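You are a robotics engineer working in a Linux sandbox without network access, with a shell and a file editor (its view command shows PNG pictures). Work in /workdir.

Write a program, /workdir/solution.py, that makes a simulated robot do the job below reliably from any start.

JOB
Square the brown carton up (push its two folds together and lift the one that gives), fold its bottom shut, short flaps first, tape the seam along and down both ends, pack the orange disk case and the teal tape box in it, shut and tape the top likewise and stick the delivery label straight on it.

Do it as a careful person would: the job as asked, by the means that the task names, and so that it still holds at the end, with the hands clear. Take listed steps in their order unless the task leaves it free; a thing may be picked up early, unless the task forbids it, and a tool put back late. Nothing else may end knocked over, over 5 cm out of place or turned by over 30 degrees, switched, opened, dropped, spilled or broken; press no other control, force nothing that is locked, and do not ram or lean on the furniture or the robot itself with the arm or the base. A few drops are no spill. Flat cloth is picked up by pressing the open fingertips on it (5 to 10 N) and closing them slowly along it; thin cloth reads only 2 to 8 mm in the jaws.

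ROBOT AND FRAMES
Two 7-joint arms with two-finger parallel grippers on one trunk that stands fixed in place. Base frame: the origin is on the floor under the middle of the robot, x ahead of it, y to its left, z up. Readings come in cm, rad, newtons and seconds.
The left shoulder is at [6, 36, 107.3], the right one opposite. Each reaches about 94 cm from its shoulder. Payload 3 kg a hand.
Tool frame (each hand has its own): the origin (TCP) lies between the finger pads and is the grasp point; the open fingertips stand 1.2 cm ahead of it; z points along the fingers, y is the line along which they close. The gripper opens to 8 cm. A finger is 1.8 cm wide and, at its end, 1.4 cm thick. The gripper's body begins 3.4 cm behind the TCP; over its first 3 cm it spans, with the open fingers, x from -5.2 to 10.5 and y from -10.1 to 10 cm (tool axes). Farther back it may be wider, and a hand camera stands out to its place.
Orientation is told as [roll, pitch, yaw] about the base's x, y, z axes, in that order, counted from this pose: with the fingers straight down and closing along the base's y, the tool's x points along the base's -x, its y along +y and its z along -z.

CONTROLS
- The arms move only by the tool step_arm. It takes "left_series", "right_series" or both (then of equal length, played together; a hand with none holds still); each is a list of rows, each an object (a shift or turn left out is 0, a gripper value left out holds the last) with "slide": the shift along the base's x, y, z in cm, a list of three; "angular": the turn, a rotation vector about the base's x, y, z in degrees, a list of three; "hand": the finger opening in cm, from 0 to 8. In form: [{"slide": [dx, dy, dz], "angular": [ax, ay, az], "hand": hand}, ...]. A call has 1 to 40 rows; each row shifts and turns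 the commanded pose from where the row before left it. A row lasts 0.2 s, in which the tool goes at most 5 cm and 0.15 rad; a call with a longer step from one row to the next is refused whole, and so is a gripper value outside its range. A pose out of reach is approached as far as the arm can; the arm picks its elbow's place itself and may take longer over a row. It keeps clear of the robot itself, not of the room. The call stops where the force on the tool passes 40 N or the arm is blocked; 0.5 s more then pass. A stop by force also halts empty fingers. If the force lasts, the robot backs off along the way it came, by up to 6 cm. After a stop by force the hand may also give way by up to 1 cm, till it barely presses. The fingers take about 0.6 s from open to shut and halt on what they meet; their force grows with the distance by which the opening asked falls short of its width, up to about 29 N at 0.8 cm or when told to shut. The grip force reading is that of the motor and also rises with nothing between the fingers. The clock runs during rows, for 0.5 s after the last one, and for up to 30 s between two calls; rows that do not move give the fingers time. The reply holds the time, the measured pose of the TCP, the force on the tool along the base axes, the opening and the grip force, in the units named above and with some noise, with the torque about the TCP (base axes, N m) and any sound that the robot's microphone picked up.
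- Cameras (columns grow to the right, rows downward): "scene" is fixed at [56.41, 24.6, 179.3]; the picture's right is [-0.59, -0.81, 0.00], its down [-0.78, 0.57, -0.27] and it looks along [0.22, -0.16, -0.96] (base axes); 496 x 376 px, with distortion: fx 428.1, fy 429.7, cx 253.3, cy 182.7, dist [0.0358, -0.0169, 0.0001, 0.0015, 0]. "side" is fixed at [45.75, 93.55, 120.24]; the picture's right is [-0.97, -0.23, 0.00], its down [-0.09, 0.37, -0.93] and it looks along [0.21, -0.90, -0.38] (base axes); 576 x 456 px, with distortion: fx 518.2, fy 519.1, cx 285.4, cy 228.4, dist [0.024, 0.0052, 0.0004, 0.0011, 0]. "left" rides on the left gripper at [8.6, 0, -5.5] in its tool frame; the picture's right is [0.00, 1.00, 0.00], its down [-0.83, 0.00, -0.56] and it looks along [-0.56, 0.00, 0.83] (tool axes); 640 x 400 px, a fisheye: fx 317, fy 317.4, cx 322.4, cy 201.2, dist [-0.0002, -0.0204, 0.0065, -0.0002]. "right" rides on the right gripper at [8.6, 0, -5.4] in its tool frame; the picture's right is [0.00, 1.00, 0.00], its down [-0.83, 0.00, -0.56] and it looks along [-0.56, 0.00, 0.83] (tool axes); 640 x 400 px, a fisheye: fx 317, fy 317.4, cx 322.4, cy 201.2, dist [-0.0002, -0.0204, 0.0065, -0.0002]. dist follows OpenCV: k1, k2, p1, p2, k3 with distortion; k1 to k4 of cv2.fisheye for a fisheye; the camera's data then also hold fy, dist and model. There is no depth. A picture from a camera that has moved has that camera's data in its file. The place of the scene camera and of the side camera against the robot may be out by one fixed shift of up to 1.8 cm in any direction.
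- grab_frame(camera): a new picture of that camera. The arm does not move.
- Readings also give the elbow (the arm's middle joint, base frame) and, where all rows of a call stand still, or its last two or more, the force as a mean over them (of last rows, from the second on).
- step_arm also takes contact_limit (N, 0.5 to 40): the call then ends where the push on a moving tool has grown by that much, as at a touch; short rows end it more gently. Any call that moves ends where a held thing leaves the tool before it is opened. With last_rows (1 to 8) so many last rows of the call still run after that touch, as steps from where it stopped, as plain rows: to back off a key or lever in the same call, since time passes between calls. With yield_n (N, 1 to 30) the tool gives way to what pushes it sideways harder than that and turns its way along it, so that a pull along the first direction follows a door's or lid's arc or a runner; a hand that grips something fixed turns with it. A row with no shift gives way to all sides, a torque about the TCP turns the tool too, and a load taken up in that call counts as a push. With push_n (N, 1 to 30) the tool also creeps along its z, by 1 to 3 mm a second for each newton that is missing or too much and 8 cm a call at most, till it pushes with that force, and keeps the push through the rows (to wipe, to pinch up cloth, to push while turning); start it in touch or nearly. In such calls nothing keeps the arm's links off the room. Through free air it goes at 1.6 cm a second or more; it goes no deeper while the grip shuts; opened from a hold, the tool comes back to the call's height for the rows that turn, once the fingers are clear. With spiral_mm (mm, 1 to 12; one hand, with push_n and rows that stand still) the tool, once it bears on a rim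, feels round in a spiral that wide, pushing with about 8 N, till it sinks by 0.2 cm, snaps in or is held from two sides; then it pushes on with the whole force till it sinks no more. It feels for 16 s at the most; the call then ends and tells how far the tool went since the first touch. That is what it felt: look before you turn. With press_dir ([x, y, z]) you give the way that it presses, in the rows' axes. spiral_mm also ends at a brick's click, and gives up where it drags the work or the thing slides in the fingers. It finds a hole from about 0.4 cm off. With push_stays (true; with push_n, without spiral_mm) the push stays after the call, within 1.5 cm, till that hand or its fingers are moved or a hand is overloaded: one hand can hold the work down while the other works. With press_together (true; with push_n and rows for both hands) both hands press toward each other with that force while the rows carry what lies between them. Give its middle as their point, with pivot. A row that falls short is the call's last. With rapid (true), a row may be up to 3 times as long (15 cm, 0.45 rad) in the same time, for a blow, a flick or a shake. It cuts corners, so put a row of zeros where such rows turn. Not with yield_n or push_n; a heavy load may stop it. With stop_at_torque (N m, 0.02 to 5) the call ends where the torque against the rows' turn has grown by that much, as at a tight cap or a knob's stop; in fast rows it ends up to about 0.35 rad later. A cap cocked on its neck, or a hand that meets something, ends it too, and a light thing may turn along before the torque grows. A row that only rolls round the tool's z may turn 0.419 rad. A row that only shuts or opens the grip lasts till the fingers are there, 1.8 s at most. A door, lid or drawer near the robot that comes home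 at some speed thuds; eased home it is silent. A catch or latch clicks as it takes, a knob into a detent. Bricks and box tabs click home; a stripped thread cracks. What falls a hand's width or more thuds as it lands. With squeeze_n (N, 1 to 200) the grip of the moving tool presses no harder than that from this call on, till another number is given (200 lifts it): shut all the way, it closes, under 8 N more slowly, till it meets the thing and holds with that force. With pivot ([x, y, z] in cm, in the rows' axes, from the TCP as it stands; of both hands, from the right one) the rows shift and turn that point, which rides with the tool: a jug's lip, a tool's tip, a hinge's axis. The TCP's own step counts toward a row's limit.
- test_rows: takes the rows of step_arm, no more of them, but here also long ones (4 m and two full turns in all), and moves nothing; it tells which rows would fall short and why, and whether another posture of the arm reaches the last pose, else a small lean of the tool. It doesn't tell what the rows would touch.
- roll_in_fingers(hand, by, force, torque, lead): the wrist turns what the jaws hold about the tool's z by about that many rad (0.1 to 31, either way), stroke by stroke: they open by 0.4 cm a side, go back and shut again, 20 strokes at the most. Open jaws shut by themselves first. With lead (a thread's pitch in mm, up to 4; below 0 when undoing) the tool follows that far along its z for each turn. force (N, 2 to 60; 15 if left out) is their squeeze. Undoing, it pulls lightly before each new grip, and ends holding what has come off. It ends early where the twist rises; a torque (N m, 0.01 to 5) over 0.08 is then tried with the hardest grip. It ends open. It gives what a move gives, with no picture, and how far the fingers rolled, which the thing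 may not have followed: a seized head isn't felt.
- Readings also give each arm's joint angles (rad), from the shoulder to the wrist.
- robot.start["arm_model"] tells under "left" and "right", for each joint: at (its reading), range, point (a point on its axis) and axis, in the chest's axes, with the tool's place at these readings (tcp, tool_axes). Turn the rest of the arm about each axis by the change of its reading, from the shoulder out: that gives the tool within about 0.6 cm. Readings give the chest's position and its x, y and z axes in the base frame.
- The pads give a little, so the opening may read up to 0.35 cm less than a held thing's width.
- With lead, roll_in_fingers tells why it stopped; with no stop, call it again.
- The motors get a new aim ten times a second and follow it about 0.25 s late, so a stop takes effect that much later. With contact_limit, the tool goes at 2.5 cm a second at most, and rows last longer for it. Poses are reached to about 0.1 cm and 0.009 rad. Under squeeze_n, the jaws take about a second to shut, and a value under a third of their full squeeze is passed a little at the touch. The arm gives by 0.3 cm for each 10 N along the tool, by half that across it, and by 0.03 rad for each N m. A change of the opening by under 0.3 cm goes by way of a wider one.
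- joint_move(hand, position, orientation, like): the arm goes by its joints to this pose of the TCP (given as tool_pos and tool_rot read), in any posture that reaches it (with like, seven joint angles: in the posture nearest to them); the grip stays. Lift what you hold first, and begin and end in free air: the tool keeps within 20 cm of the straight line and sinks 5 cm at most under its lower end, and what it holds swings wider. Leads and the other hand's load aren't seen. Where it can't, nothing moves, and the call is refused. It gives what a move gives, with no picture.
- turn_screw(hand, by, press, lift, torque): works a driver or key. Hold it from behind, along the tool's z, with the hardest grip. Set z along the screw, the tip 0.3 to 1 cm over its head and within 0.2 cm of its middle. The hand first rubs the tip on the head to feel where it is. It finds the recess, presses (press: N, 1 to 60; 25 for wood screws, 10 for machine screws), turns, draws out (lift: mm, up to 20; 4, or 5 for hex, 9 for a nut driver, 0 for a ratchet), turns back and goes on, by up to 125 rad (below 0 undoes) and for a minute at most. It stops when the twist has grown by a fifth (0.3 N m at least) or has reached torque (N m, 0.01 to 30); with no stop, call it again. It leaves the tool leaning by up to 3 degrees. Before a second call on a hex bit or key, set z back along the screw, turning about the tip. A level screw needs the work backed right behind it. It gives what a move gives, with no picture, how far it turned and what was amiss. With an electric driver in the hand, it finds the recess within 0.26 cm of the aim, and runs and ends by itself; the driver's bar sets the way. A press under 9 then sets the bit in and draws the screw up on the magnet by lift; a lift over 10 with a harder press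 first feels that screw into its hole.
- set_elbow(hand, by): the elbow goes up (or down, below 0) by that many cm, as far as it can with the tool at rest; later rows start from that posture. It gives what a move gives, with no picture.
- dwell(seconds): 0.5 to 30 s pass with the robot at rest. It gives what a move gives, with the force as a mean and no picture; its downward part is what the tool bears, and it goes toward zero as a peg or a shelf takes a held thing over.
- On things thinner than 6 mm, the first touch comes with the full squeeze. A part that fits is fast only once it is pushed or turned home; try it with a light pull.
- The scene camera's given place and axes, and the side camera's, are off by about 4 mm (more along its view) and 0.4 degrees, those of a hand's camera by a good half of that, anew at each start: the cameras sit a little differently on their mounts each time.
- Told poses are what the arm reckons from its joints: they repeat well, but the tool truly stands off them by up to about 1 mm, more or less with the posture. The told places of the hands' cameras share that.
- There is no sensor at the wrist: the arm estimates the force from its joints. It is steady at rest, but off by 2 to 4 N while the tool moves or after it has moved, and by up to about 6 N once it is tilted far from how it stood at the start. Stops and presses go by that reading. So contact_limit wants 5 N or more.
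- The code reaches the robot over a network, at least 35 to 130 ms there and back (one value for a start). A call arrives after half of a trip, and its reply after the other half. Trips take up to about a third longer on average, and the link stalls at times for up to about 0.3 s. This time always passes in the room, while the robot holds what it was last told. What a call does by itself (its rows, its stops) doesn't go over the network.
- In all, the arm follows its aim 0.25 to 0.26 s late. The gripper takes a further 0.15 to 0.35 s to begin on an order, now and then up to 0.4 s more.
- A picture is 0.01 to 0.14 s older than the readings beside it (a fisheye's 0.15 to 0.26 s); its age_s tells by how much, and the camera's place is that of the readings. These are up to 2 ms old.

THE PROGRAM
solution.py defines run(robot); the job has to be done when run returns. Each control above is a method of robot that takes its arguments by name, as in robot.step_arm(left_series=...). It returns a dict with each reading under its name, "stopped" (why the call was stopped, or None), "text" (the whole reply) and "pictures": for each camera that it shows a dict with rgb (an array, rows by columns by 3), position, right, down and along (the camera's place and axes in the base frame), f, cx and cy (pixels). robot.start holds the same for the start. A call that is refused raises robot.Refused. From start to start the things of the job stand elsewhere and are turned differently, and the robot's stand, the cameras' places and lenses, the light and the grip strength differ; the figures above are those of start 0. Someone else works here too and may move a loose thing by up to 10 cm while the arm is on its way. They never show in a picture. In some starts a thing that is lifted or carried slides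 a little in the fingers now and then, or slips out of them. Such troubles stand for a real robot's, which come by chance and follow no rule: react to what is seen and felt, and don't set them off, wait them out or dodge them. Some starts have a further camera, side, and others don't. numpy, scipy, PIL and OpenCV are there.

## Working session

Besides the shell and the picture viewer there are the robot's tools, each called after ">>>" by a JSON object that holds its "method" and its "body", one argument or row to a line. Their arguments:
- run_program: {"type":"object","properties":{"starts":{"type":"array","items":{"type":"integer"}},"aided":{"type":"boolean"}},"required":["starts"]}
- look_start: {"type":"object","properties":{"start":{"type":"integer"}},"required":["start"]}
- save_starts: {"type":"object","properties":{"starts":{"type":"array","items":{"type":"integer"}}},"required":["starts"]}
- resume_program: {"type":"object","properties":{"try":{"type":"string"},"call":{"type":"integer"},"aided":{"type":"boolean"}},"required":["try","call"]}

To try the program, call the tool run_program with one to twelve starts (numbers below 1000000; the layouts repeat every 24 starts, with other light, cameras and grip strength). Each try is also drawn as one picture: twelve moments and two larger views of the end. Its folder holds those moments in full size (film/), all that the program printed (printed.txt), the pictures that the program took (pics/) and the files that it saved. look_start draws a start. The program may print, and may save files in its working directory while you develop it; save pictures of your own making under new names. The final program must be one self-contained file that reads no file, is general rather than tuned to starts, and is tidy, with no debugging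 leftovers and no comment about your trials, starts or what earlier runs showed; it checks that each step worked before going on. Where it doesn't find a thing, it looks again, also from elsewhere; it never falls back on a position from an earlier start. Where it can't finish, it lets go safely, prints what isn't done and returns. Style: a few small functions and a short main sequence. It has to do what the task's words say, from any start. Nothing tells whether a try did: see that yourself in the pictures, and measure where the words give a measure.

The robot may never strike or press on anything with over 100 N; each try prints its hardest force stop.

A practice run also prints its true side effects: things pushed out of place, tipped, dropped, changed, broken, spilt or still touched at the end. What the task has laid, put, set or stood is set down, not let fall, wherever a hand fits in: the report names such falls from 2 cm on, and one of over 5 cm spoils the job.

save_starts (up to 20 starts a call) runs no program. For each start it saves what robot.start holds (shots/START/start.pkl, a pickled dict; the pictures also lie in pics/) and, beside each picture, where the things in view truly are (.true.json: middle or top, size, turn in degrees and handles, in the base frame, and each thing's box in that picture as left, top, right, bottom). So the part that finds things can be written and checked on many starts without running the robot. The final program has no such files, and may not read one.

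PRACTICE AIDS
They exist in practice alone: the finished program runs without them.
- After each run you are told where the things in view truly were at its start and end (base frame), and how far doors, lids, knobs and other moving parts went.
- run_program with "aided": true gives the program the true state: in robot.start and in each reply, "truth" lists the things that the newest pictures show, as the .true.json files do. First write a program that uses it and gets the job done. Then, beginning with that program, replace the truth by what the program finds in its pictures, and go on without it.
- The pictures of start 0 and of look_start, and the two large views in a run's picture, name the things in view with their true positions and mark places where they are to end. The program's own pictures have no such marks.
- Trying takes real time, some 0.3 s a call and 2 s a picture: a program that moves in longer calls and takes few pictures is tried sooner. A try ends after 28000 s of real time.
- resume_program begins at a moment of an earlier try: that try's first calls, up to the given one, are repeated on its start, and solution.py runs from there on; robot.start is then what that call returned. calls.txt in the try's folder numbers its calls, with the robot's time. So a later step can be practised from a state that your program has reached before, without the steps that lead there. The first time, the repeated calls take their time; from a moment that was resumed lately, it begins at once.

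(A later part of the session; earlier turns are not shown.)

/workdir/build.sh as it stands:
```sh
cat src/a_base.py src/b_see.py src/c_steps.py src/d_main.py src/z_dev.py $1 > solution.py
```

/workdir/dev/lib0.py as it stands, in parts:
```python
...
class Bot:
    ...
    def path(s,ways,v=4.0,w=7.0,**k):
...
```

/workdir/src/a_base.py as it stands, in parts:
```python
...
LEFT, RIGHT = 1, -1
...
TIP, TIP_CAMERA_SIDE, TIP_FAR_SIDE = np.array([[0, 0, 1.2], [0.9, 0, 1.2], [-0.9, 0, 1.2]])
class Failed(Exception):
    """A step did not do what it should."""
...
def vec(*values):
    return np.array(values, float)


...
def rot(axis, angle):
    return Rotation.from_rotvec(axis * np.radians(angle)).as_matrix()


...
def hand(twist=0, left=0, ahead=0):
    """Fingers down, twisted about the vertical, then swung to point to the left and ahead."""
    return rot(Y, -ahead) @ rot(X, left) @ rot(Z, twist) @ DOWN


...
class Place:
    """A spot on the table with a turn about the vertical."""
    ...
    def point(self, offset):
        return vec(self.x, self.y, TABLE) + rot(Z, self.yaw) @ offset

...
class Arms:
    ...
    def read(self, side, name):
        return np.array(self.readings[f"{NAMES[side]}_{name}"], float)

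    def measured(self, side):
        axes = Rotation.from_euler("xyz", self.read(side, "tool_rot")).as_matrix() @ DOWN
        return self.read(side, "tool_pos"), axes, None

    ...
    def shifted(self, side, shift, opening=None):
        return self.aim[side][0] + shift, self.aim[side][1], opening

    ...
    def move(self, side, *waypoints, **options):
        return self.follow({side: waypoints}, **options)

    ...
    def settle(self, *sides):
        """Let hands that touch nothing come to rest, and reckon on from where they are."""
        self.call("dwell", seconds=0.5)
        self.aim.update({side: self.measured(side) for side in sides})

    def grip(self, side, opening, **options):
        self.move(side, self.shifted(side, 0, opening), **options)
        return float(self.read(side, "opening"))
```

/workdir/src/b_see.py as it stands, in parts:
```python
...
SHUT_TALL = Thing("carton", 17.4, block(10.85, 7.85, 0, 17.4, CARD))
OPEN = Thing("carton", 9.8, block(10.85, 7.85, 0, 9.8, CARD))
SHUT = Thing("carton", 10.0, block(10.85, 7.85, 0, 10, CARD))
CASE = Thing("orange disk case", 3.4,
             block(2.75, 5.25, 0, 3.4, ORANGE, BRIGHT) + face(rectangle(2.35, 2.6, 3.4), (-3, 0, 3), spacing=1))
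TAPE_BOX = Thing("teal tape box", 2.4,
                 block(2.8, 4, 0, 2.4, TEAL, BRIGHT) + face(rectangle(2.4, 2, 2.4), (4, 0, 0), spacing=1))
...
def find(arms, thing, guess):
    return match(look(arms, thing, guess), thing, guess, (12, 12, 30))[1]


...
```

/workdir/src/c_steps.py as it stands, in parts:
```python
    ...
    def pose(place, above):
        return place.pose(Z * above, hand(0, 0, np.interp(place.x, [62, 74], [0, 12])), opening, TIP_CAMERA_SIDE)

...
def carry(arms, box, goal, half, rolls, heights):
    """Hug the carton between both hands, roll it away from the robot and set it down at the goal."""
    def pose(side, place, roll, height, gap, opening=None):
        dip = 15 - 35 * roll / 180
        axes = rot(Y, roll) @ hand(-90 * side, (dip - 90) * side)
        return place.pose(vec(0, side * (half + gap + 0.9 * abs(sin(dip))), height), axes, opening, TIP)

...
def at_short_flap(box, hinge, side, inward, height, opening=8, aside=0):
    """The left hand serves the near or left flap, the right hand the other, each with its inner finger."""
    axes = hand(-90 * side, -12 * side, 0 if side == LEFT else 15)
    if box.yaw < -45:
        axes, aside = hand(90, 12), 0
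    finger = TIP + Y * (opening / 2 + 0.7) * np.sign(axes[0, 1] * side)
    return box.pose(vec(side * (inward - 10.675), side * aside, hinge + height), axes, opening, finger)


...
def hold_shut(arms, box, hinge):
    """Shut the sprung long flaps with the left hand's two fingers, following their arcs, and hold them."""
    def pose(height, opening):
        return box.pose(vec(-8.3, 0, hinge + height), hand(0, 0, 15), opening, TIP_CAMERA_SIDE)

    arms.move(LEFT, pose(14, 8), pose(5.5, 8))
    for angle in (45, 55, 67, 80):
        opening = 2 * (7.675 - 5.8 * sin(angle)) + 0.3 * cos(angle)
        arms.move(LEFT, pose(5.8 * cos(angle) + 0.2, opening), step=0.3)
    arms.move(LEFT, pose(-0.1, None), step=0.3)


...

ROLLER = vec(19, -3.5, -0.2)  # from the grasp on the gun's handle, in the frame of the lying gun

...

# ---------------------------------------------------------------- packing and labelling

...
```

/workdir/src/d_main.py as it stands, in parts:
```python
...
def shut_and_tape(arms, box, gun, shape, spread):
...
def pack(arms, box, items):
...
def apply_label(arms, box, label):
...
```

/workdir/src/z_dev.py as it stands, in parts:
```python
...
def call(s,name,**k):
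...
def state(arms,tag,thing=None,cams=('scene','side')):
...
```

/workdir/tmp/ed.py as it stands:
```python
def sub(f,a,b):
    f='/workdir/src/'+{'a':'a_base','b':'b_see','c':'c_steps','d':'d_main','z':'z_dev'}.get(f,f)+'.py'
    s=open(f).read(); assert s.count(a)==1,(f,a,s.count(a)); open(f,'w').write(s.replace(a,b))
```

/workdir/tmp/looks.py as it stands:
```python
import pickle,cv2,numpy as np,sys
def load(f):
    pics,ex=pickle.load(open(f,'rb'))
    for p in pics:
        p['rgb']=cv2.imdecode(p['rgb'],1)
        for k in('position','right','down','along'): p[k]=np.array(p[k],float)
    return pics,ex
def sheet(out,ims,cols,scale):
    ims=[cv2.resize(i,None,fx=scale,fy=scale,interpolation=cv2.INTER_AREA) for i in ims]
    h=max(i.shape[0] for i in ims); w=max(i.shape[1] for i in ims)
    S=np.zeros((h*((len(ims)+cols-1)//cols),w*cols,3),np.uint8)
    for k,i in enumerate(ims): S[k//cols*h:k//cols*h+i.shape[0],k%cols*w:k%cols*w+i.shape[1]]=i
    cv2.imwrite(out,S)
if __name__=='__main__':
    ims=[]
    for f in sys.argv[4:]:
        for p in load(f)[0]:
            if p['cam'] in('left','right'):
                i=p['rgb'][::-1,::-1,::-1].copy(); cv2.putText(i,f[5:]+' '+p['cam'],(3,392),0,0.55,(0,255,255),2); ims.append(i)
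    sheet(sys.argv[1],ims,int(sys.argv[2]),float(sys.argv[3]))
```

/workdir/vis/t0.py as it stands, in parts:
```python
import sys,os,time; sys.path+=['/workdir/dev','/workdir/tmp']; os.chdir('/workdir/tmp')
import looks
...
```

>>> {"method": "resume_program", "body": {
  "try": "035_start14",
  "call": 125,
  "aided": true
}}

```text
start 14: the program ran to its end; ended at 296 s after 30 calls; force stops 0; side effects: delivery gun is still touched; picture: runs/036_start14/film.png
truly, at the start (base frame, cm): brown carton middle [70.3, -3.3, 75.2], turned -100.0 degrees; orange disk case middle [57.4, 18.0, 76.7], turned -9.0 degrees; brown carton inside top [66.2, -2.5, 82.8], turned -100.0 degrees; teal tape box middle [70.2, 26.7, 76.2], turned 119.0 degrees; delivery label middle [89.5, 17.5, 82.5], turned -90.0 degrees; brown carton back bottom flap middle [59.2, -16.5, 76.1], turned to 0.0 degrees (shut 90.0, open 0.0); brown carton right bottom flap middle [59.0, -19.5, 75.4], turned to -0.0 degrees (shut 90.0, open 0.0); brown carton back wall middle [67.7, -18.0, 76.1], turned to 178.0 degrees (shut 90.0, open 0.0); brown carton right wall middle [67.1, -21.0, 75.4], turned to 2.0 degrees (shut 90.0, open 0.0); brown carton front bottom flap middle [61.8, -1.8, 75.2], turned to 0.0 degrees (shut 90.0, open 0.0); brown carton left bottom flap middle [62.7, 1.1, 75.8], turned to 0.0 degrees (shut 90.0, open 0.0); label feeder middle [92.1, 17.5, 78.7], turned -90.0 degrees; brown carton left wall middle [70.9, -0.3, 75.8], turned to 2.0 degrees (shut 90.0, open 0.0); brown carton back top flap middle [76.2, -19.6, 76.1], turned to 0.0 degrees (shut 90.0, open 0.0); brown carton right top flap middle [75.2, -22.5, 75.4], turned to -0.0 degrees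 (shut 90.0, open 0.0); brown carton left top flap middle [79.0, -1.8, 75.8], turned to 0.0 degrees (shut 90.0, open 0.0)
truly, at the end (base frame, cm): orange disk case middle [58.8, 29.5, 76.7], turned -9.0 degrees; brown carton inside top [64.7, -10.1, 91.6], turned 0.0 degrees; teal tape box middle [60.5, 40.4, 76.2], turned 120.0 degrees; delivery label middle [89.5, 17.5, 82.5], turned -90.0 degrees; red tape gun middle [74.8, -10.2, 107.6], turned -170.0 degrees; brown carton right bottom flap middle [71.9, -9.9, 91.3], turned to 97.8 degrees (shut 90.0, open 0.0); brown carton back bottom flap middle [65.3, -6.2, 92.2], turned to 90.5 degrees (shut 90.0, open 0.0); brown carton front bottom flap middle [64.7, -14.0, 92.2], turned to 90.5 degrees (shut 90.0, open 0.0); brown carton back wall middle [65.3, -2.4, 87.4], turned to 92.6 degrees (shut 90.0, open 0.0); label feeder middle [92.1, 17.5, 78.7], turned -90.0 degrees; brown carton right wall middle [75.7, -10.0, 87.4], turned to 87.4 degrees (shut 90.0, open 0.0); brown carton left bottom flap middle [58.1, -10.3, 91.3], turned to 97.5 degrees (shut 90.0, open 0.0); brown carton back top flap middle [65.3, -2.5, 78.8], turned to 0.9 degrees (shut 90.0, open 0.0); brown carton right top flap middle [75.7, -10.0, 79.1], turned to -0.0 degrees (shut 90.0, open 0.0); brown carton left wall middle [54.3, -10.2, 87.4], turned to 87.4 degrees (shut 90.0, open 0.0); brown carton left top flap middle [54.3, -10.2, 79.2], turned to -0.0 degrees (shut 90.0, open 0.0)
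truly, parts that move: brown carton back bottom flap turns from 90 (shut) to 0 (open) degrees: 0 at the start, 0 to 90.5 on the way, 90.5 at the end; brown carton right bottom flap turns from 90 (shut) to 0 (open) degrees: -0 at the start, -0 to 164.5 on the way, 97.8 at the end; brown carton back wall turns from 90 (shut) to 0 (open) degrees: 178 at the start, 45 to 178 on the way, 92.6 at the end; brown carton right wall turns from 90 (shut) to 0 (open) degrees: 2 at the start, 2 to 135 on the way, 87.4 at the end; brown carton front bottom flap turns from 90 (shut) to 0 (open) degrees: 0 at the start, -2 to 90.5 on the way, 90.5 at the end; brown carton left bottom flap turns from 90 (shut) to 0 (open) degrees: 0 at the start, 0 to 163.9 on the way, 97.5 at the end; brown carton left wall turns from 90 (shut) to 0 (open) degrees: 2 at the start, 2 to 135 on the way, 87.4 at the end; brown carton back top flap turns from 90 (shut) to 0 (open) degrees: 0 at the start, 0 to 1 on the way, 0.9 at the end
, 0) roller [14.13 -0.08 -1.98] F [-0.8 -0.5 -5.3] Ty 0.22 o 2.2 FL [-1.3 -0.6  7.6] 
(13.1, -4.8, 0) roller [13.12 -0.1  -4.69] F [ 1.3 -0.6 -3.4] Ty 0.26 o 2.2 FL [-1.2 -0.2  7.8] 
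(12.1, -4.8, 0) roller [12.08 -0.02 -4.76] F [ 0.9 -1.4 -3.4] Ty 0.09 o 2.2 FL [-1.4  0.   8. ] 
(11.8, -4.8, 0) roller [11.94 -0.07 -4.72] F [ 2.5 -0.9 -3.6] Ty -0.01 o 2.2 FL [-1.3  0.1  8. ] 
(11.6, -4.8, 0) roller [11.95 -0.09 -4.82] F [ 3.8 -0.3 -3.9] Ty -0.27 o 2.2 FL [-1.3  0.2  8.2] 
(11.4, -4.8, 0) roller [11.85 -0.09 -4.79] F [ 4.4 -0.4 -4.2] Ty -0.52 o 2.2 FL [-1.9  0.1  8. ] 
(11.2, -4.8, 0) roller [11.78 -0.12 -4.7 ] F [ 6.8  0.5 -3.9] Ty -0.55 o 2.2 FL [-3.1  0.   8.5] rip
(11.0, -4.8, 0) roller [11.7  -0.13 -4.77] F [ 7.7  0.  -3.8] Ty -0.75 o 2.2 FL [-3.   0.   8.7] 
(10.8, -4.8, 0) roller [11.57 -0.13 -4.78] F [ 7.1  1.  -3.3] Ty -0.77 o 2.2 FL [-3.2  0.2  8. ] 
pressed #11 65.01 -10.08 0.4 z 12.40 th 87.4 Kb=90 fb=90 lb=98 rb=98 FL [-3.2  0.2  8. ] FR [ 7.1  1.  -3.3]
(10.8, -4, 0) roller [11.46 -0.19 -4.03] F [ 4.3  0.  -3.7] Ty -0.64 o 2.2 FL [-3.9  0.6  8.4] rip
(10.8, -3, 0) roller [11.47 -0.17 -3.04] F [ 4.2 -1.1 -3.3] Ty -0.59 o 2.2 FL [-4.   0.5  8.4] 
(10.8, -2, 0) roller [11.42 -0.22 -2.05] F [ 4.1 -2.9 -2.5] Ty -0.63 o 2.2 FL [-3.9  0.   7.8] rip
(10.8, -1.2, 0) roller [11.38 -0.16 -1.2 ] F [ 5.  -1.5 -4.6] Ty -0.62 o 2.2 FL [-4.2  0.4  7.8] 
up #16 64.97 -10.10 0.5 z 12.43 th 87.4 Kb=90 fb=90 lb=98 rb=98 FL [-4.2  0.4  7.8] FR [ 5.  -1.5 -4.6]
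(11.3, -0.3, 0) roller [11.37 -0.03 -0.29] F [ 2.5 -1.  -3.4] Ty -0.22 o 2.2 FL [-1.9 -0.8  7.3] 
(11.4, 0.5, 0) roller [11.34 -0.04  0.51] F [ 0.9 -1.9 -4.6] Ty 0.3 o 2.2 FL [-2.1 -0.4  7.7] 
(11.1, 1.2, 0) roller [11.04 -0.09  1.27] F [ 0.3 -2.  -4.2] Ty 0.19 o 2.2 FL [-1.6 -0.9  7. ] 
(10.2, 1.4, 0) roller [10.13 -0.05  1.47] F [ 1.1 -1.2 -4.3] Ty 0.27 o 2.2 FL [-1.4 -0.6  7.3] 
(10.2, -0.5, 0) roller [10.06 -0.03  0.8 ] F [-0.8 -1.9 -2.2] Ty 0.31 o 2.2 FL [-0.7 -0.7  1.8] rip
(10.2, np.float64(0.63), 0) roller [10.17 -0.04  0.78] F [-0.9 -1.8  1.7] Ty 0.32 o 2.2 FL [-0.4 -0.3  1.1] 
(9, np.float64(0.58), 0) roller [9.03 0.03 0.79] F [-0.3 -1.9  3. ] Ty 0.26 o 2.2 FL [-0.3 -0.8  0.9] 
(7, np.float64(0.48), 0) roller [7.04 0.   0.79] F [ 0.5 -0.7  6.3] Ty 0.34 o 2.2 FL [-0.6 -0.9  0.4] rip
(4.5, np.float64(0.48), 0) roller [ 4.52 -0.01  0.77] F [1.2 0.5 6. ] Ty 0.41 o 2.2 FL [-0.4 -1.   0.1] rip
(4.5, np.float64(0.48), 0) roller [ 4.48 -0.02  0.77] F [0.9 0.6 7.3] Ty 0.43 o 2.2 FL [-1.7 -0.7 -1. ] 
DONE []
```

```bash
cd /workdir; cat > ex/t1.py <<'E'
def job(arms):
    box=Place(65.08,-10.1,0); top=17.4
    def roller(x, z, lean, y=0):
        gun = rot(Y, 90 - lean) @ rot(X, 90)
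        return box.pose(vec(x, y, top + z) - gun @ ROLLER, gun @ hand())
    def go(*w,**k):
        arms.heard=''
        arms.move(RIGHT,roller(*w),**k)
        p,R,_=arms.measured(RIGHT); q=p+R@hand().T@ROLLER-box.point(Z*top)
        print(*w,f'r {q[0]:.2f} {q[2]:.2f} d {q[0]-w[0]:.2f} F',arms.read(RIGHT,'contact_force')[::2],'T',arms.read(RIGHT,'wrist_torque')[1],'o',arms.read(RIGHT,'opening'),'L',arms.read(LEFT,'contact_force')[::2],arms.heard.strip())
    wall=12.1
    arms.move(LEFT, arms.shifted(LEFT, -Z*0.4),step=0.2)
    go(wall+2,2,0,-15,step=3,turn=6); go(wall+2,-2,0,step=3); go(wall+1,-4.8,0)
    for d in (1,1.3,1.6,1.9,2.2): go(round(wall-d,2),-4.8,0,step=0.3)
    state(arms,'pressed',cams=('scene',))
    for z in (-4,-2,-1.2): go(9.9,z,0,step=0.6)
    state(arms,'up',cams=('scene',))
    for x,z in ((11.3,-0.8),(11.4,0.5),(11.1,1.2),(10.2,1.4)): go(x,z,0,step=0.6)
    go(10.2,-0.5,0,step=0.1,contact_limit=7)
    z=arms.aim[RIGHT][0][2]-roller(0,0,0)[0][2]; z=round(float(z),2)
    for x,dz in ((10.2,0.25),(4.5,0.3)): go(x,round(z-dz,2),0,step=0.6)
    arms.move(LEFT, arms.shifted(LEFT, Z * 2), arms.shifted(LEFT, Z * 4 + Y * 16, 8))
    arms.move(LEFT, Place(82,8).pose(Z*20,hand(-110,-35),8))
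    arms.settle(LEFT); arms.call('grab_frame',camera='left')
E
sh build.sh ex/t1.py
```

```text
(no output)
```

>>> {"method": "resume_program", "body": {
  "try": "035_start14",
  "call": 125
}}

```text
start 14: the program ran to its end; ended at 294 s after 25 calls; force stops 0; side effects: delivery gun is still touched; picture: runs/037_start14/film.png
truly, at the start (base frame, cm): brown carton middle [70.3, -3.3, 75.2], turned -100.0 degrees; orange disk case middle [57.4, 18.0, 76.7], turned -9.0 degrees; brown carton inside top [66.2, -2.5, 82.8], turned -100.0 degrees; teal tape box middle [70.2, 26.7, 76.2], turned 119.0 degrees; delivery label middle [89.5, 17.5, 82.5], turned -90.0 degrees; brown carton back bottom flap middle [59.2, -16.5, 76.1], turned to 0.0 degrees (shut 90.0, open 0.0); brown carton right bottom flap middle [59.0, -19.5, 75.4], turned to -0.0 degrees (shut 90.0, open 0.0); brown carton back wall middle [67.7, -18.0, 76.1], turned to 178.0 degrees (shut 90.0, open 0.0); brown carton right wall middle [67.1, -21.0, 75.4], turned to 2.0 degrees (shut 90.0, open 0.0); brown carton front bottom flap middle [61.8, -1.8, 75.2], turned to 0.0 degrees (shut 90.0, open 0.0); brown carton left bottom flap middle [62.7, 1.1, 75.8], turned to 0.0 degrees (shut 90.0, open 0.0); label feeder middle [92.1, 17.5, 78.7], turned -90.0 degrees; brown carton left wall middle [70.9, -0.3, 75.8], turned to 2.0 degrees (shut 90.0, open 0.0); brown carton back top flap middle [76.2, -19.6, 76.1], turned to 0.0 degrees (shut 90.0, open 0.0); brown carton right top flap middle [75.2, -22.5, 75.4], turned to -0.0 degrees (shut 90.0, open 0.0); brown carton left top flap middle [79.0, -1.8, 75.8], turned to 0.0 degrees (shut 90.0, open 0.0)
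truly, at the end (base frame, cm): brown carton middle [64.8, -17.8, 87.4], turned 0.0 degrees; orange disk case middle [58.8, 29.5, 76.7], turned -9.0 degrees; brown carton inside top [64.7, -10.1, 91.6], turned 0.0 degrees; teal tape box middle [60.5, 40.4, 76.2], turned 120.0 degrees; delivery label middle [89.5, 17.5, 82.5], turned -90.0 degrees; red tape gun middle [74.8, -10.2, 107.6], turned 179.0 degrees; brown carton right wall middle [75.7, -10.1, 87.4], turned to 87.4 degrees (shut 90.0, open 0.0); brown carton right bottom flap middle [71.9, -9.9, 91.3], turned to 97.8 degrees (shut 90.0, open 0.0); brown carton back wall middle [65.3, -2.4, 87.4], turned to 92.6 degrees (shut 90.0, open 0.0); label feeder middle [92.1, 17.5, 78.7], turned -90.0 degrees; brown carton back bottom flap middle [65.3, -6.3, 92.2], turned to 90.5 degrees (shut 90.0, open 0.0); brown carton front bottom flap middle [64.7, -14.0, 92.2], turned to 90.5 degrees (shut 90.0, open 0.0); brown carton right top flap middle [75.7, -10.1, 79.1], turned to -0.0 degrees (shut 90.0, open 0.0); brown carton back top flap middle [65.3, -2.5, 78.8], turned to 0.8 degrees (shut 90.0, open 0.0); brown carton left bottom flap middle [58.1, -10.3, 91.3], turned to 97.5 degrees (shut 90.0, open 0.0); brown carton left wall middle [54.4, -10.2, 87.4], turned to 87.4 degrees (shut 90.0, open 0.0)
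truly, parts that move: brown carton back bottom flap turns from 90 (shut) to 0 (open) degrees: 0 at the start, 0 to 90.5 on the way, 90.5 at the end; brown carton right bottom flap turns from 90 (shut) to 0 (open) degrees: -0 at the start, -0 to 97.8 on the way, 97.8 at the end; brown carton back wall turns from 90 (shut) to 0 (open) degrees: 178 at the start, 92.6 to 178 on the way, 92.6 at the end; brown carton right wall turns from 90 (shut) to 0 (open) degrees: 2 at the start, 2 to 87.4 on the way, 87.4 at the end; brown carton front bottom flap turns from 90 (shut) to 0 (open) degrees: 0 at the start, 0 to 90.5 on the way, 90.5 at the end; brown carton left bottom flap turns from 90 (shut) to 0 (open) degrees: 0 at the start, 0 to 97.5 on the way, 97.5 at the end; brown carton left wall turns from 90 (shut) to 0 (open) degrees: 2 at the start, 2 to 87.4 on the way, 87.4 at the end; brown carton back top flap turns from 90 (shut) to 0 (open) degrees: 0 at the start, 0 to 1 on the way, 0.8 at the end
14.1 2 0 -15 r 14.17 2.11 d 0.07 F [ 0.1 -3.7] T 0.1 o 2.2 L [-1.3 14.9] 
14.1 -2 0 r 14.11 -1.89 d 0.01 F [ 0.7 -3.8] T 0.31 o 2.2 L [-3.  14.9] 
13.1 -4.8 0 r 13.09 -4.67 d -0.01 F [-0.3 -2.1] T 0.14 o 2.2 L [-0.2 14.2] 
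11.1 -4.8 0 r 11.78 -4.75 d 0.68 F [ 5.4 -3.8] T -0.8 o 2.2 L [-1.6 14.7] rip
10.8 -4.8 0 r 11.54 -4.75 d 0.74 F [ 5.1 -3.4] T -0.83 o 2.2 L [-2.1 14.5] 
10.5 -4.8 0 r 11.21 -4.71 d 0.71 F [ 7.  -3.4] T -0.77 o 2.24 L [-2.5 15.1] 
10.2 -4.8 0 r 10.99 -4.76 d 0.79 F [ 6.9 -3.9] T -0.86 o 2.27 L [-2.7 15. ] 
9.9 -4.8 0 r 10.68 -4.74 d 0.78 F [ 6.1 -3.7] T -0.78 o 2.27 L [-2.7 14. ] 
pressed #10 0.00 0.00 0.0 no truth FL [-2.7 -0.2 14. ] FR [ 6.1  0.5 -3.7]
9.9 -4 0 r 10.58 -3.98 d 0.68 F [ 3.3 -4. ] T -0.7 o 2.31 L [-3.7 14.9] rip
9.9 -2 0 r 10.57 -2.05 d 0.67 F [ 5.2 -4.4] T -0.8 o 2.31 L [-4.2 15.5] rip
9.9 -1.2 0 r 10.55 -1.26 d 0.65 F [ 5.1 -4.5] T -0.83 o 2.31 L [-4.4 14.7] 
up #14 0.00 0.00 0.0 no truth FL [-4.4  0.2 14.7] FR [ 5.1 -2.6 -4.5]
11.3 -0.8 0 r 11.38 -0.77 d 0.08 F [ 1.3 -4.3] T -0.09 o 2.24 L [-2.  14.4] 
11.4 0.5 0 r 11.26 0.57 d -0.14 F [ 1.2 -4.4] T 0.22 o 2.2 L [-2.2 14.8] 
11.1 1.2 0 r 11.05 1.25 d -0.05 F [ 0.3 -4.4] T 0.18 o 2.2 L [-1.5 14.1] 
10.2 1.4 0 r 10.10 1.42 d -0.10 F [ 1.2 -3.7] T 0.12 o 2.2 L [-1.1 13.9] 
10.2 -0.5 0 r 10.14 0.90 d -0.06 F [-0.4 -0.3] T 0.29 o 2.2 L [-1.4  2.6] rip
10.2 0.64 0 r 10.14 0.89 d -0.06 F [0.  3.3] T 0.32 o 2.2 L [-0.9  1.6] 
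4.5 0.59 0 r 4.52 0.86 d 0.02 F [0.1 6.5] T 0.43 o 2.2 L [-1.1  0.6] rip, rip
DONE ['rip,', 'rip']
```

```bash
cd /workdir; cat > tmp/e1.py <<'E'
import sys,re; sys.path.insert(0,'/workdir/tmp')
from ed import sub
sub('c',"axes = hand(-90 * side, -12 * side, 0 if side == LEFT else 15)","axes = hand(-90 * side, -25 * side, 0 if side == LEFT else 15)")
sub('c',"arms.move(LEFT, pose(-0.1, None), step=0.3)","arms.move(LEFT, pose(-0.5, None), step=0.3)")
s=open('/workdir/src/c_steps.py').read()
a=s.index("ROLLER = vec"); b=s.index("# ---------------------------------------------------------------- packing")
s=s[:a]+'''def at_handle(gun, height, opening=None):
    return gun.pose(vec(1, 0, height), hand(), opening)


def take_gun(arms, gun):
    arms.move(RIGHT, at_handle(gun, 22, 6), at_handle(gun, 3.1))
    if abs(arms.grip(RIGHT, 0, squeeze_n=200) - 2.2) > 0.4:
        raise Failed("the fingers missed the gun's handle")
    arms.move(RIGHT, at_handle(gun, 8), at_handle(gun, 33), step=3)


def put_gun(arms, gun):
    arms.move(RIGHT, at_handle(gun, 33), at_handle(gun, 4.7), step=3, turn=6)
    arms.move(RIGHT, at_handle(gun, 2.9), step=0.4)
    arms.grip(RIGHT, 6)
    arms.move(RIGHT, at_handle(gun, 25))


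def run_tape(arms, box, top):
    """Roll the gun up the far end, along the seam and down the near end, and cut there."""
    def roll(*way, **options):
        return arms.move(RIGHT, *[roller(*step) for step in way], **options)

    def roller(x, z, lean, y=0):
        gun = rot(Y, 90 - lean) @ rot(X, 90)
        return box.pose(vec(x, y, top + z) - gun @ to_roller, gun @ hand())

    def on_flap(y, height):
        return box.pose(vec(0, y, top + height), hand(-90, -45), 8, TIP_CAMERA_SIDE)

    wall, to_roller = 12.1, vec(17.65, -3.5, -0.2)
    roll((wall + 2, 2, 0, -15), (wall + 2, -2, 0), (wall + 1, -4.6, 0), step=3, turn=6)
    roll((wall - 1.5, -4.6, 0), (wall - 2.4, -0.9, 0), step=0.5)
    roll((wall - 0.5, -0.9, 0), (11.8, 0.8, 0), (11.2, 1.7, 0), (10.2, 1.9, 0), step=0.6)
    if not roll((10.2, 0, 0), step=0.1, contact_limit=7):
        raise Failed("the roller did not meet the flaps")
    to_roller[0] += arms.aim[RIGHT][0][2] - roller(10.2, 1.25, 0)[0][2]
    print('   to_roller', to_roller)
    roll((10.2, 0.9, 0), (4.5, 0.9, 0), step=0.6)
    arms.move(LEFT, arms.shifted(LEFT, Z * 2), arms.shifted(LEFT, Z * 4 + Y * 16, 8), on_flap(12, 5), on_flap(5.5, 2))
    arms.move(LEFT, on_flap(5.5, -0.45), step=0.4)
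    roll((0, 0.85, 10), (-7, 0.7, 25), (-10.4, 0.65, 30), step=0.8)
    roll((-11.3, 1.2, 35), (-13, 0.5, 50), (-13, -0.9, 58), step=0.8)
    roll((0.9 - wall, -0.9, 58), (1.2 - wall, -4.6, 58), step=0.4)
    roll((0.6 - wall, -4.6, 40), step=0.4, turn=3)
    roll((-wall - 3, -4.6, 40), (-wall - 4, 8, 30), (-wall, 12, 10, -22), step=2.5)
    arms.move(LEFT, on_flap(5.5, 2), on_flap(14, 14), step=2)


'''+s[b:]
open('/workdir/src/c_steps.py','w').write(s)
E
python3 tmp/e1.py; cat > ex/r2.py <<'E'
def job(arms):
    gun=Place(71.05,-40.5,2); label=Place(89.9,17.3,1); items={CASE:Place(59,29.5),TAPE_BOX:Place(60,41)}; work=Place(65,-10); box=Place(65.08,-10.1,0)
    take_gun(arms, gun)
    hold_shut(arms, box, 17.2)
    run_tape(arms, box, 17.4)
    put_gun(arms, gun)
    box=find(arms, SHUT_TALL, box)
    carry(arms, box, work, 7.85, (0, 180), (11.6, 5.95))
    box = pack(arms, find(arms, OPEN, work), items)
    box = shut_and_tape(arms, box, gun, SHUT, spread=True)
    apply_label(arms, box, label)
E
sh build.sh ex/r2.py; sed -n 114,118p runs/035_start14/calls.txt
```

```text
114 236.3 s step_arm
115 237.5 s dwell
116 237.7 s grab_frame
117 240.8 s step_arm
118 242.3 s step_arm
```

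>>> {"method": "resume_program", "body": {
  "try": "035_start14",
  "call": 116,
  "aided": true
}}

```text
start 14: the program ran to its end; ended at 408 s after 65 calls; force stops 0; side effects: none; picture: runs/038_start14/film.png
truly, at the start (base frame, cm): brown carton middle [70.3, -3.3, 75.2], turned -100.0 degrees; orange disk case middle [57.4, 18.0, 76.7], turned -9.0 degrees; brown carton inside top [66.2, -2.5, 82.8], turned -100.0 degrees; teal tape box middle [70.2, 26.7, 76.2], turned 119.0 degrees; delivery label middle [89.5, 17.5, 82.5], turned -90.0 degrees; brown carton back bottom flap middle [59.2, -16.5, 76.1], turned to 0.0 degrees (shut 90.0, open 0.0); brown carton right bottom flap middle [59.0, -19.5, 75.4], turned to -0.0 degrees (shut 90.0, open 0.0); brown carton back wall middle [67.7, -18.0, 76.1], turned to 178.0 degrees (shut 90.0, open 0.0); brown carton right wall middle [67.1, -21.0, 75.4], turned to 2.0 degrees (shut 90.0, open 0.0); brown carton front bottom flap middle [61.8, -1.8, 75.2], turned to 0.0 degrees (shut 90.0, open 0.0); brown carton left bottom flap middle [62.7, 1.1, 75.8], turned to 0.0 degrees (shut 90.0, open 0.0); label feeder middle [92.1, 17.5, 78.7], turned -90.0 degrees; brown carton left wall middle [70.9, -0.3, 75.8], turned to 2.0 degrees (shut 90.0, open 0.0); brown carton back top flap middle [76.2, -19.6, 76.1], turned to 0.0 degrees (shut 90.0, open 0.0); brown carton right top flap middle [75.2, -22.5, 75.4], turned to -0.0 degrees (shut 90.0, open 0.0); brown carton left top flap middle [79.0, -1.8, 75.8], turned to 0.0 degrees (shut 90.0, open 0.0)
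truly, at the end (base frame, cm): brown carton middle [65.3, -17.7, 80.0], turned 180.0 degrees; orange disk case middle [64.9, -8.9, 77.1], turned -1.0 degrees; brown carton inside top [65.3, -10.0, 75.8], turned 180.0 degrees; teal tape box middle [60.5, 40.4, 76.2], turned 120.0 degrees; delivery label middle [89.5, 17.5, 82.5], turned -90.0 degrees; brown carton back top flap middle [64.7, 0.5, 87.3], turned to -48.6 degrees (shut 90.0, open 0.0); brown carton right top flap middle [52.8, -10.0, 87.9], turned to -23.5 degrees (shut 90.0, open 0.0); brown carton left top flap middle [77.1, -10.0, 87.9], turned to -22.5 degrees (shut 90.0, open 0.0); brown carton front top flap middle [65.2, -20.6, 87.3], turned to -49.4 degrees (shut 90.0, open 0.0); brown carton back wall middle [64.7, -2.3, 80.0], turned to 92.6 degrees (shut 90.0, open 0.0); brown carton right wall middle [54.3, -10.0, 80.0], turned to 87.4 degrees (shut 90.0, open 0.0); brown carton left wall middle [75.6, -10.0, 80.0], turned to 87.4 degrees (shut 90.0, open 0.0); brown carton back bottom flap middle [64.6, -6.1, 75.2], turned to 90.4 degrees (shut 90.0, open 0.0); brown carton right bottom flap middle [58.1, -9.8, 75.9], turned to 95.2 degrees (shut 90.0, open 0.0); brown carton left bottom flap middle [71.8, -10.2, 76.0], turned to 95.8 degrees (shut 90.0, open 0.0); brown carton front bottom flap middle [65.3, -13.9, 75.2], turned to 90.4 degrees (shut 90.0, open 0.0)
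truly, parts that move: brown carton back bottom flap turns from 90 (shut) to 0 (open) degrees: 0 at the start, 0 to 90.5 on the way, 90.4 at the end; brown carton right bottom flap turns from 90 (shut) to 0 (open) degrees: -0 at the start, -0 to 164.5 on the way, 95.2 at the end; brown carton back wall turns from 90 (shut) to 0 (open) degrees: 178 at the start, 45 to 178 on the way, 92.6 at the end; brown carton right wall turns from 90 (shut) to 0 (open) degrees: 2 at the start, 2 to 135 on the way, 87.4 at the end; brown carton front bottom flap turns from 90 (shut) to 0 (open) degrees: 0 at the start, -2 to 90.5 on the way, 90.4 at the end; brown carton left bottom flap turns from 90 (shut) to 0 (open) degrees: 0 at the start, 0 to 163.9 on the way, 95.8 at the end; brown carton left wall turns from 90 (shut) to 0 (open) degrees: 2 at the start, 2 to 135 on the way, 87.4 at the end; brown carton back top flap turns from 90 (shut) to 0 (open) degrees: 0 at the start, -97.8 to 1 on the way, -48.6 at the end
   to_roller [17.66 -3.5  -0.2 ]
1 #31 SHUT_TALL 65.7 -10.5 2 s0.30 e -0.79 -0.25 -0.2 z 12.40 th 87.4 Kb=90 fb=90 lb=98 rb=98
2 #41 OPEN 65.3 -9.9 2 s0.25 e 0.40 0.12 2.1 z 4.99 th 87.4 Kb=90 fb=90 lb=96 rb=97 [58.8, 29.5, 76.7] [60.5, 40.4, 76.2]
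3 #52 OPEN 66.6 -23.3 1 s0.19 e 1.60 -13.27 1.0 z 5.00 th 87.4 Kb=90 fb=90 lb=96 rb=95 Kt=-49 ft=-49 lt=-22 rt=-24 [58.8, 29.5, 76.7] [60.5, 40.4, 76.2]
4 #56 CASE 59.0 29.4 -9 s0.54 e 0.20 -0.06 0.3 z 1.7
FAILED a hand fell short of its pose ['job:787', 'pack:649', 'find:338', 'look:330', 'take_pictures:323', 'follow:145'] [0.562, 1.175, 0.73, 0.445, -0.932, 1.904, -0.775] [0.127, -0.272, -0.241, 2.309, -0.072, 1.101, -0.07]
```

```bash
cd /workdir; cut -c1-190 runs/038_start14/moves.txt | sed -n '7,24p;33,70p'; tail -22 runs/038_start14/texts.txt | grep -i "reach\|tool_pos" | cut -c1-300; python3 tmp/looks.py tmp/o.png 2 1 runs/038_start14/look01* runs/038_start14/look03*
```

```text
#7 hold_shut:473 t253.3 | l p[57.44 -10.15 96.28] F[0.5 -0.4 6.5] o4.76 j0.8 | r p[71.99 -40.49 108.03] F[-0.3 0.3 -5.2] o2.2 j1.2  
#8 hold_shut:473 t254.9 | l p[57.42 -10.13 95.14] F[1.5 0.0 7.7] o3.92 j0.8 | r p[71.99 -40.49 108.03] F[-0.1 1.2 -5.7] o2.2 j1.2  
#9 hold_shut:474 t256.8 | l p[57.43 -10.19 93.78] F[-3.1 0.5 15.1] o3.88 j0.8 | r p[71.97 -40.48 108.04] F[-0.5 1.3 -5.7] o2.2 j1.2  
#10 run_tape:527 t264.0 | l p[57.42 -10.2 93.78] F[-0.7 0.3 14.0] o3.88 j0.8 | r p[81.66 -10.4 105.27] F[-0.2 -1.6 -4.8] o2.2 j1.6  
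#11 run_tape:528 t267.3 | l p[57.29 -10.25 93.77] F[-4.6 0.5 14.5] o3.92 j0.8 | r p[78.47 -10.45 109.04] F[5.1 -1.1 -4.5] o2.31 j1.6 rip, rip 
#12 run_tape:529 t270.1 | l p[57.44 -10.22 93.76] F[-0.5 -1.1 13.4] o3.92 j0.8 | r p[78.76 -10.39 111.75] F[1.6 -0.5 -3.5] o2.2 j1.6  
#13 run_tape:530 t272.7 | l p[57.46 -10.19 93.78] F[-0.8 0.0 2.3] o3.95 j0.8 | r p[78.72 -10.42 111.31] F[0.1 1.1 1.0] o2.2 j1.6 rip stopped in row 10 (right hand): the force on the tool cha
#14 run_tape:534 t275.6 | l p[57.42 -10.2 93.79] F[-0.9 -0.6 1.0] o3.95 j0.8 | r p[73.17 -10.24 111.34] F[1.4 -2.2 5.2] o2.2 j1.5 rip, rip 
#15 run_tape:535 t280.8 | l p[65.09 -4.56 96.59] F[0.2 -0.2 -0.2] o7.94 j0.5 | r p[73.18 -10.22 111.32] F[0.9 -2.0 5.5] o2.2 j1.5  
#16 run_tape:536 t282.9 | l p[65.12 -4.53 94.12] F[-1.6 0.1 0.5] o7.94 j0.5 | r p[73.17 -10.24 111.32] F[0.4 -2.1 5.7] o2.2 j1.5  
#17 run_tape:537 t290.0 | l p[65.14 -4.5 94.11] F[-0.9 -0.3 0.1] o7.94 j0.5 | r p[49.05 -10.25 110.44] F[0.0 0.7 5.7] o2.2 j1.5 rip, rip, rip, rip 
#18 run_tape:538 t294.0 | l p[65.15 -4.51 94.11] F[-0.7 -0.5 -0.1] o7.94 j0.5 | r p[38.96 -10.24 103.89] F[-0.3 -2.2 -3.4] o2.2 j1.5  
#19 run_tape:539 t297.7 | l p[65.15 -4.51 94.11] F[-1.2 -0.5 -0.3] o7.94 j0.5 | r p[41.08 -10.29 100.19] F[0.9 0.3 -4.6] o2.2 j1.5  
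#20 run_tape:540 t301.1 | l p[65.14 -4.51 94.11] F[-1.5 -0.7 -0.1] o7.94 j0.5 | r p[44.92 -10.28 103.7] F[0.3 0.3 -4.5] o2.2 j1.5  
#21 run_tape:541 t305.5 | l p[65.15 -4.52 94.11] F[-1.1 -0.8 0.2] o7.94 j0.5 | r p[53.42 -32.27 122.54] F[-1.4 -0.7 -5.2] o2.2 j1.9 snap 
#22 run_tape:542 t308.2 | l p[65.14 4.01 108.51] F[-1.0 -0.2 0.4] o7.94 j0.7 | r p[53.45 -32.28 122.5] F[-1.3 -0.6 -4.7] o2.2 j1.9  
#23 put_gun:508 t315.2 | l p[65.14 3.99 108.51] F[-1.5 -0.2 1.1] o7.94 j0.7 | r p[72.09 -40.46 79.74] F[-0.3 -1.0 -3.3] o2.2 j0.7  
#24 put_gun:509 t316.9 | l p[65.13 3.99 108.52] F[-1.1 -0.2 1.2] o7.94 j0.7 | r p[72.13 -40.45 78.13] F[-0.2 -0.4 0.2] o2.2 j0.7  
#36 carry:387 t345.9 | l p[65.0 9.23 105.34] F[-1.7 0.5 0.0] o6.96 j0.8 | r p[64.97 -29.26 105.39] F[1.1 -2.5 0.1] o7.0 j1.6  
#37 take_pictures:323 t351.5 | l p[54.89 3.98 109.0] F[0.2 -1.3 -0.1] o7.94 j1.0 | r p[54.86 -23.97 108.98] F[-1.0 0.0 0.9] o7.98 j1.0  
#38 take_pictures:324 t352.6 | l p[54.9 3.99 108.98] F[0.2 -1.3 -0.2] o7.94 j1.0 | r p[54.88 -23.96 108.96] F[-1.2 -0.2 1.0] o7.98 j1.0  
#42 spread_flaps:486 t357.0 | l p[64.72 -4.74 91.7] F[-0.5 -0.3 0.1] o6.96 j0.8 | r p[64.76 -15.34 91.64] F[0.0 -0.1 0.1] o7.0 j0.8  
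#43 spread_flaps:487 t360.1 | l p[64.77 2.35 85.73] F[-4.3 2.6 5.2] o6.96 j0.6 | r p[64.83 -22.47 85.67] F[-0.7 -3.8 4.8] o7.0 j0.7  
#44 spread_flaps:488 t362.7 | l p[64.84 0.76 102.09] F[-0.4 -0.7 0.7] o6.96 j0.9 | r p[64.82 -20.86 102.08] F[-0.6 0.7 1.2] o7.0 j1.0  
#45 spread_flaps:489 t365.1 | l p[51.61 -9.59 90.92] F[-1.3 -0.8 0.8] o7.94 j0.4 | r p[77.54 -10.5 92.17] F[-0.4 -1.4 0.1] o7.98 j0.6  
#46 spread_flaps:490 t367.0 | l p[48.56 -9.52 89.06] F[2.4 0.2 3.4] o3.64 j0.3 | r p[80.78 -10.4 89.59] F[-6.4 2.4 1.7] o3.67 j0.7  
#47 spread_flaps:491 t370.0 | l p[51.66 8.4 100.58] F[-2.1 -1.1 0.1] o3.6 j0.6 | r p[77.63 -28.46 101.18] F[-0.9 -0.3 -1.4] o3.64 j0.9  
#48 take_pictures:323 t373.2 | l p[54.62 4.04 109.02] F[-1.4 -1.2 -0.5] o7.94 j1.0 | r p[54.54 -24.09 109.01] F[0.9 -0.1 -2.0] o7.98 j1.0  
#49 take_pictures:324 t374.4 | l p[54.62 4.04 109.02] F[-1.2 -1.4 -0.5] o7.94 j1.0 | r p[54.53 -24.06 108.99] F[0.7 -0.6 -1.4] o7.98 j1.0  
#53 make_room:354 t378.0 | l p[54.6 3.99 109.02] F[-1.7 -0.2 0.1] o7.94 j1.0 | r p[51.97 -42.04 109.02] F[-1.1 0.1 -0.3] o7.98 j1.1  
#54 take_pictures:323 t380.4 | l p[48.69 29.54 96.98] F[-0.4 -1.9 0.1] o7.94 j0.7 | r p[52.01 -42.01 109.02] F[-0.6 -1.1 -0.1] o7.98 j1.1  
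#55 take_pictures:324 t381.5 | l p[48.74 29.48 97.0] F[-0.7 -1.6 -0.1] o7.94 j0.7 | r p[52.0 -42.03 109.02] F[-0.9 -1.6 -0.4] o7.98 j1.1  
#57 put_in:550 t386.9 | l p[58.93 29.43 81.35] F[-1.2 -1.7 1.1] o7.94 j1.0 | r p[52.0 -42.02 109.02] F[0.4 -0.9 -1.2] o7.98 j1.1  
#58 put_in:551 t388.1 | l p[58.87 29.53 78.3] F[-0.6 -2.5 1.8] o7.94 j1.0 | r p[51.99 -42.02 109.02] F[0.0 -0.6 -1.3] o7.98 j1.1  
#59 put_in:552 t391.4 | l p[58.88 29.55 78.31] F[-0.4 -2.3 1.7] o5.49 j1.0 | r p[52.0 -42.02 109.02] F[0.2 -1.2 -1.0] o7.98 j1.1  
#60 put_in:554 t395.3 | l p[64.85 -8.96 92.17] F[-1.4 -0.7 -0.7] o5.49 j1.7 | r p[51.95 -42.02 109.06] F[-1.0 -1.8 -0.6] o7.98 j1.1  
#61 put_in:555 t401.3 | l p[64.91 -8.88 78.79] F[0.2 -1.9 -2.2] o5.49 j1.6 | r p[52.0 -41.99 109.04] F[-0.2 -1.1 -2.5] o7.98 j1.1  
#62 put_in:556 t402.6 | l p[64.91 -8.87 78.81] F[-0.4 -1.6 -0.8] o7.0 j1.6 | r p[51.99 -41.99 109.04] F[0.2 -1.0 -2.4] o7.98 j1.1  
#63 put_in:557 t404.7 | l p[64.95 -8.89 89.02] F[-0.5 -1.2 -0.6] o7.0 j1.7 | r p[52.0 -41.99 109.04] F[0.0 -1.0 -2.5] o7.98 j1.1  
#64 put_in:558 t406.5 | l p[64.88 -8.91 96.96] F[-1.1 -2.7 -0.4] o7.0 j1.8 | r p[51.99 -41.99 109.04] F[-0.6 -0.5 -2.5] o7.98 j1.1  
#65 take_pictures:323 t408.3 | l p[64.79 -8.87 100.85] F[-0.1 -2.4 0.6] o7.0 j1.9 | r p[51.98 -42.0 109.04] F[-0.9 0.4 -1.4] o7.98 j1.1  
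left_tool_pos: [64.79, -8.87, 100.85]
left hand out of reach, approached as far as the arm can: row 2 (row 2: the arm is stretched; short by 4.0 cm and 0.0 rad)
right_tool_pos: [51.98, -42.0, 109.04]
```

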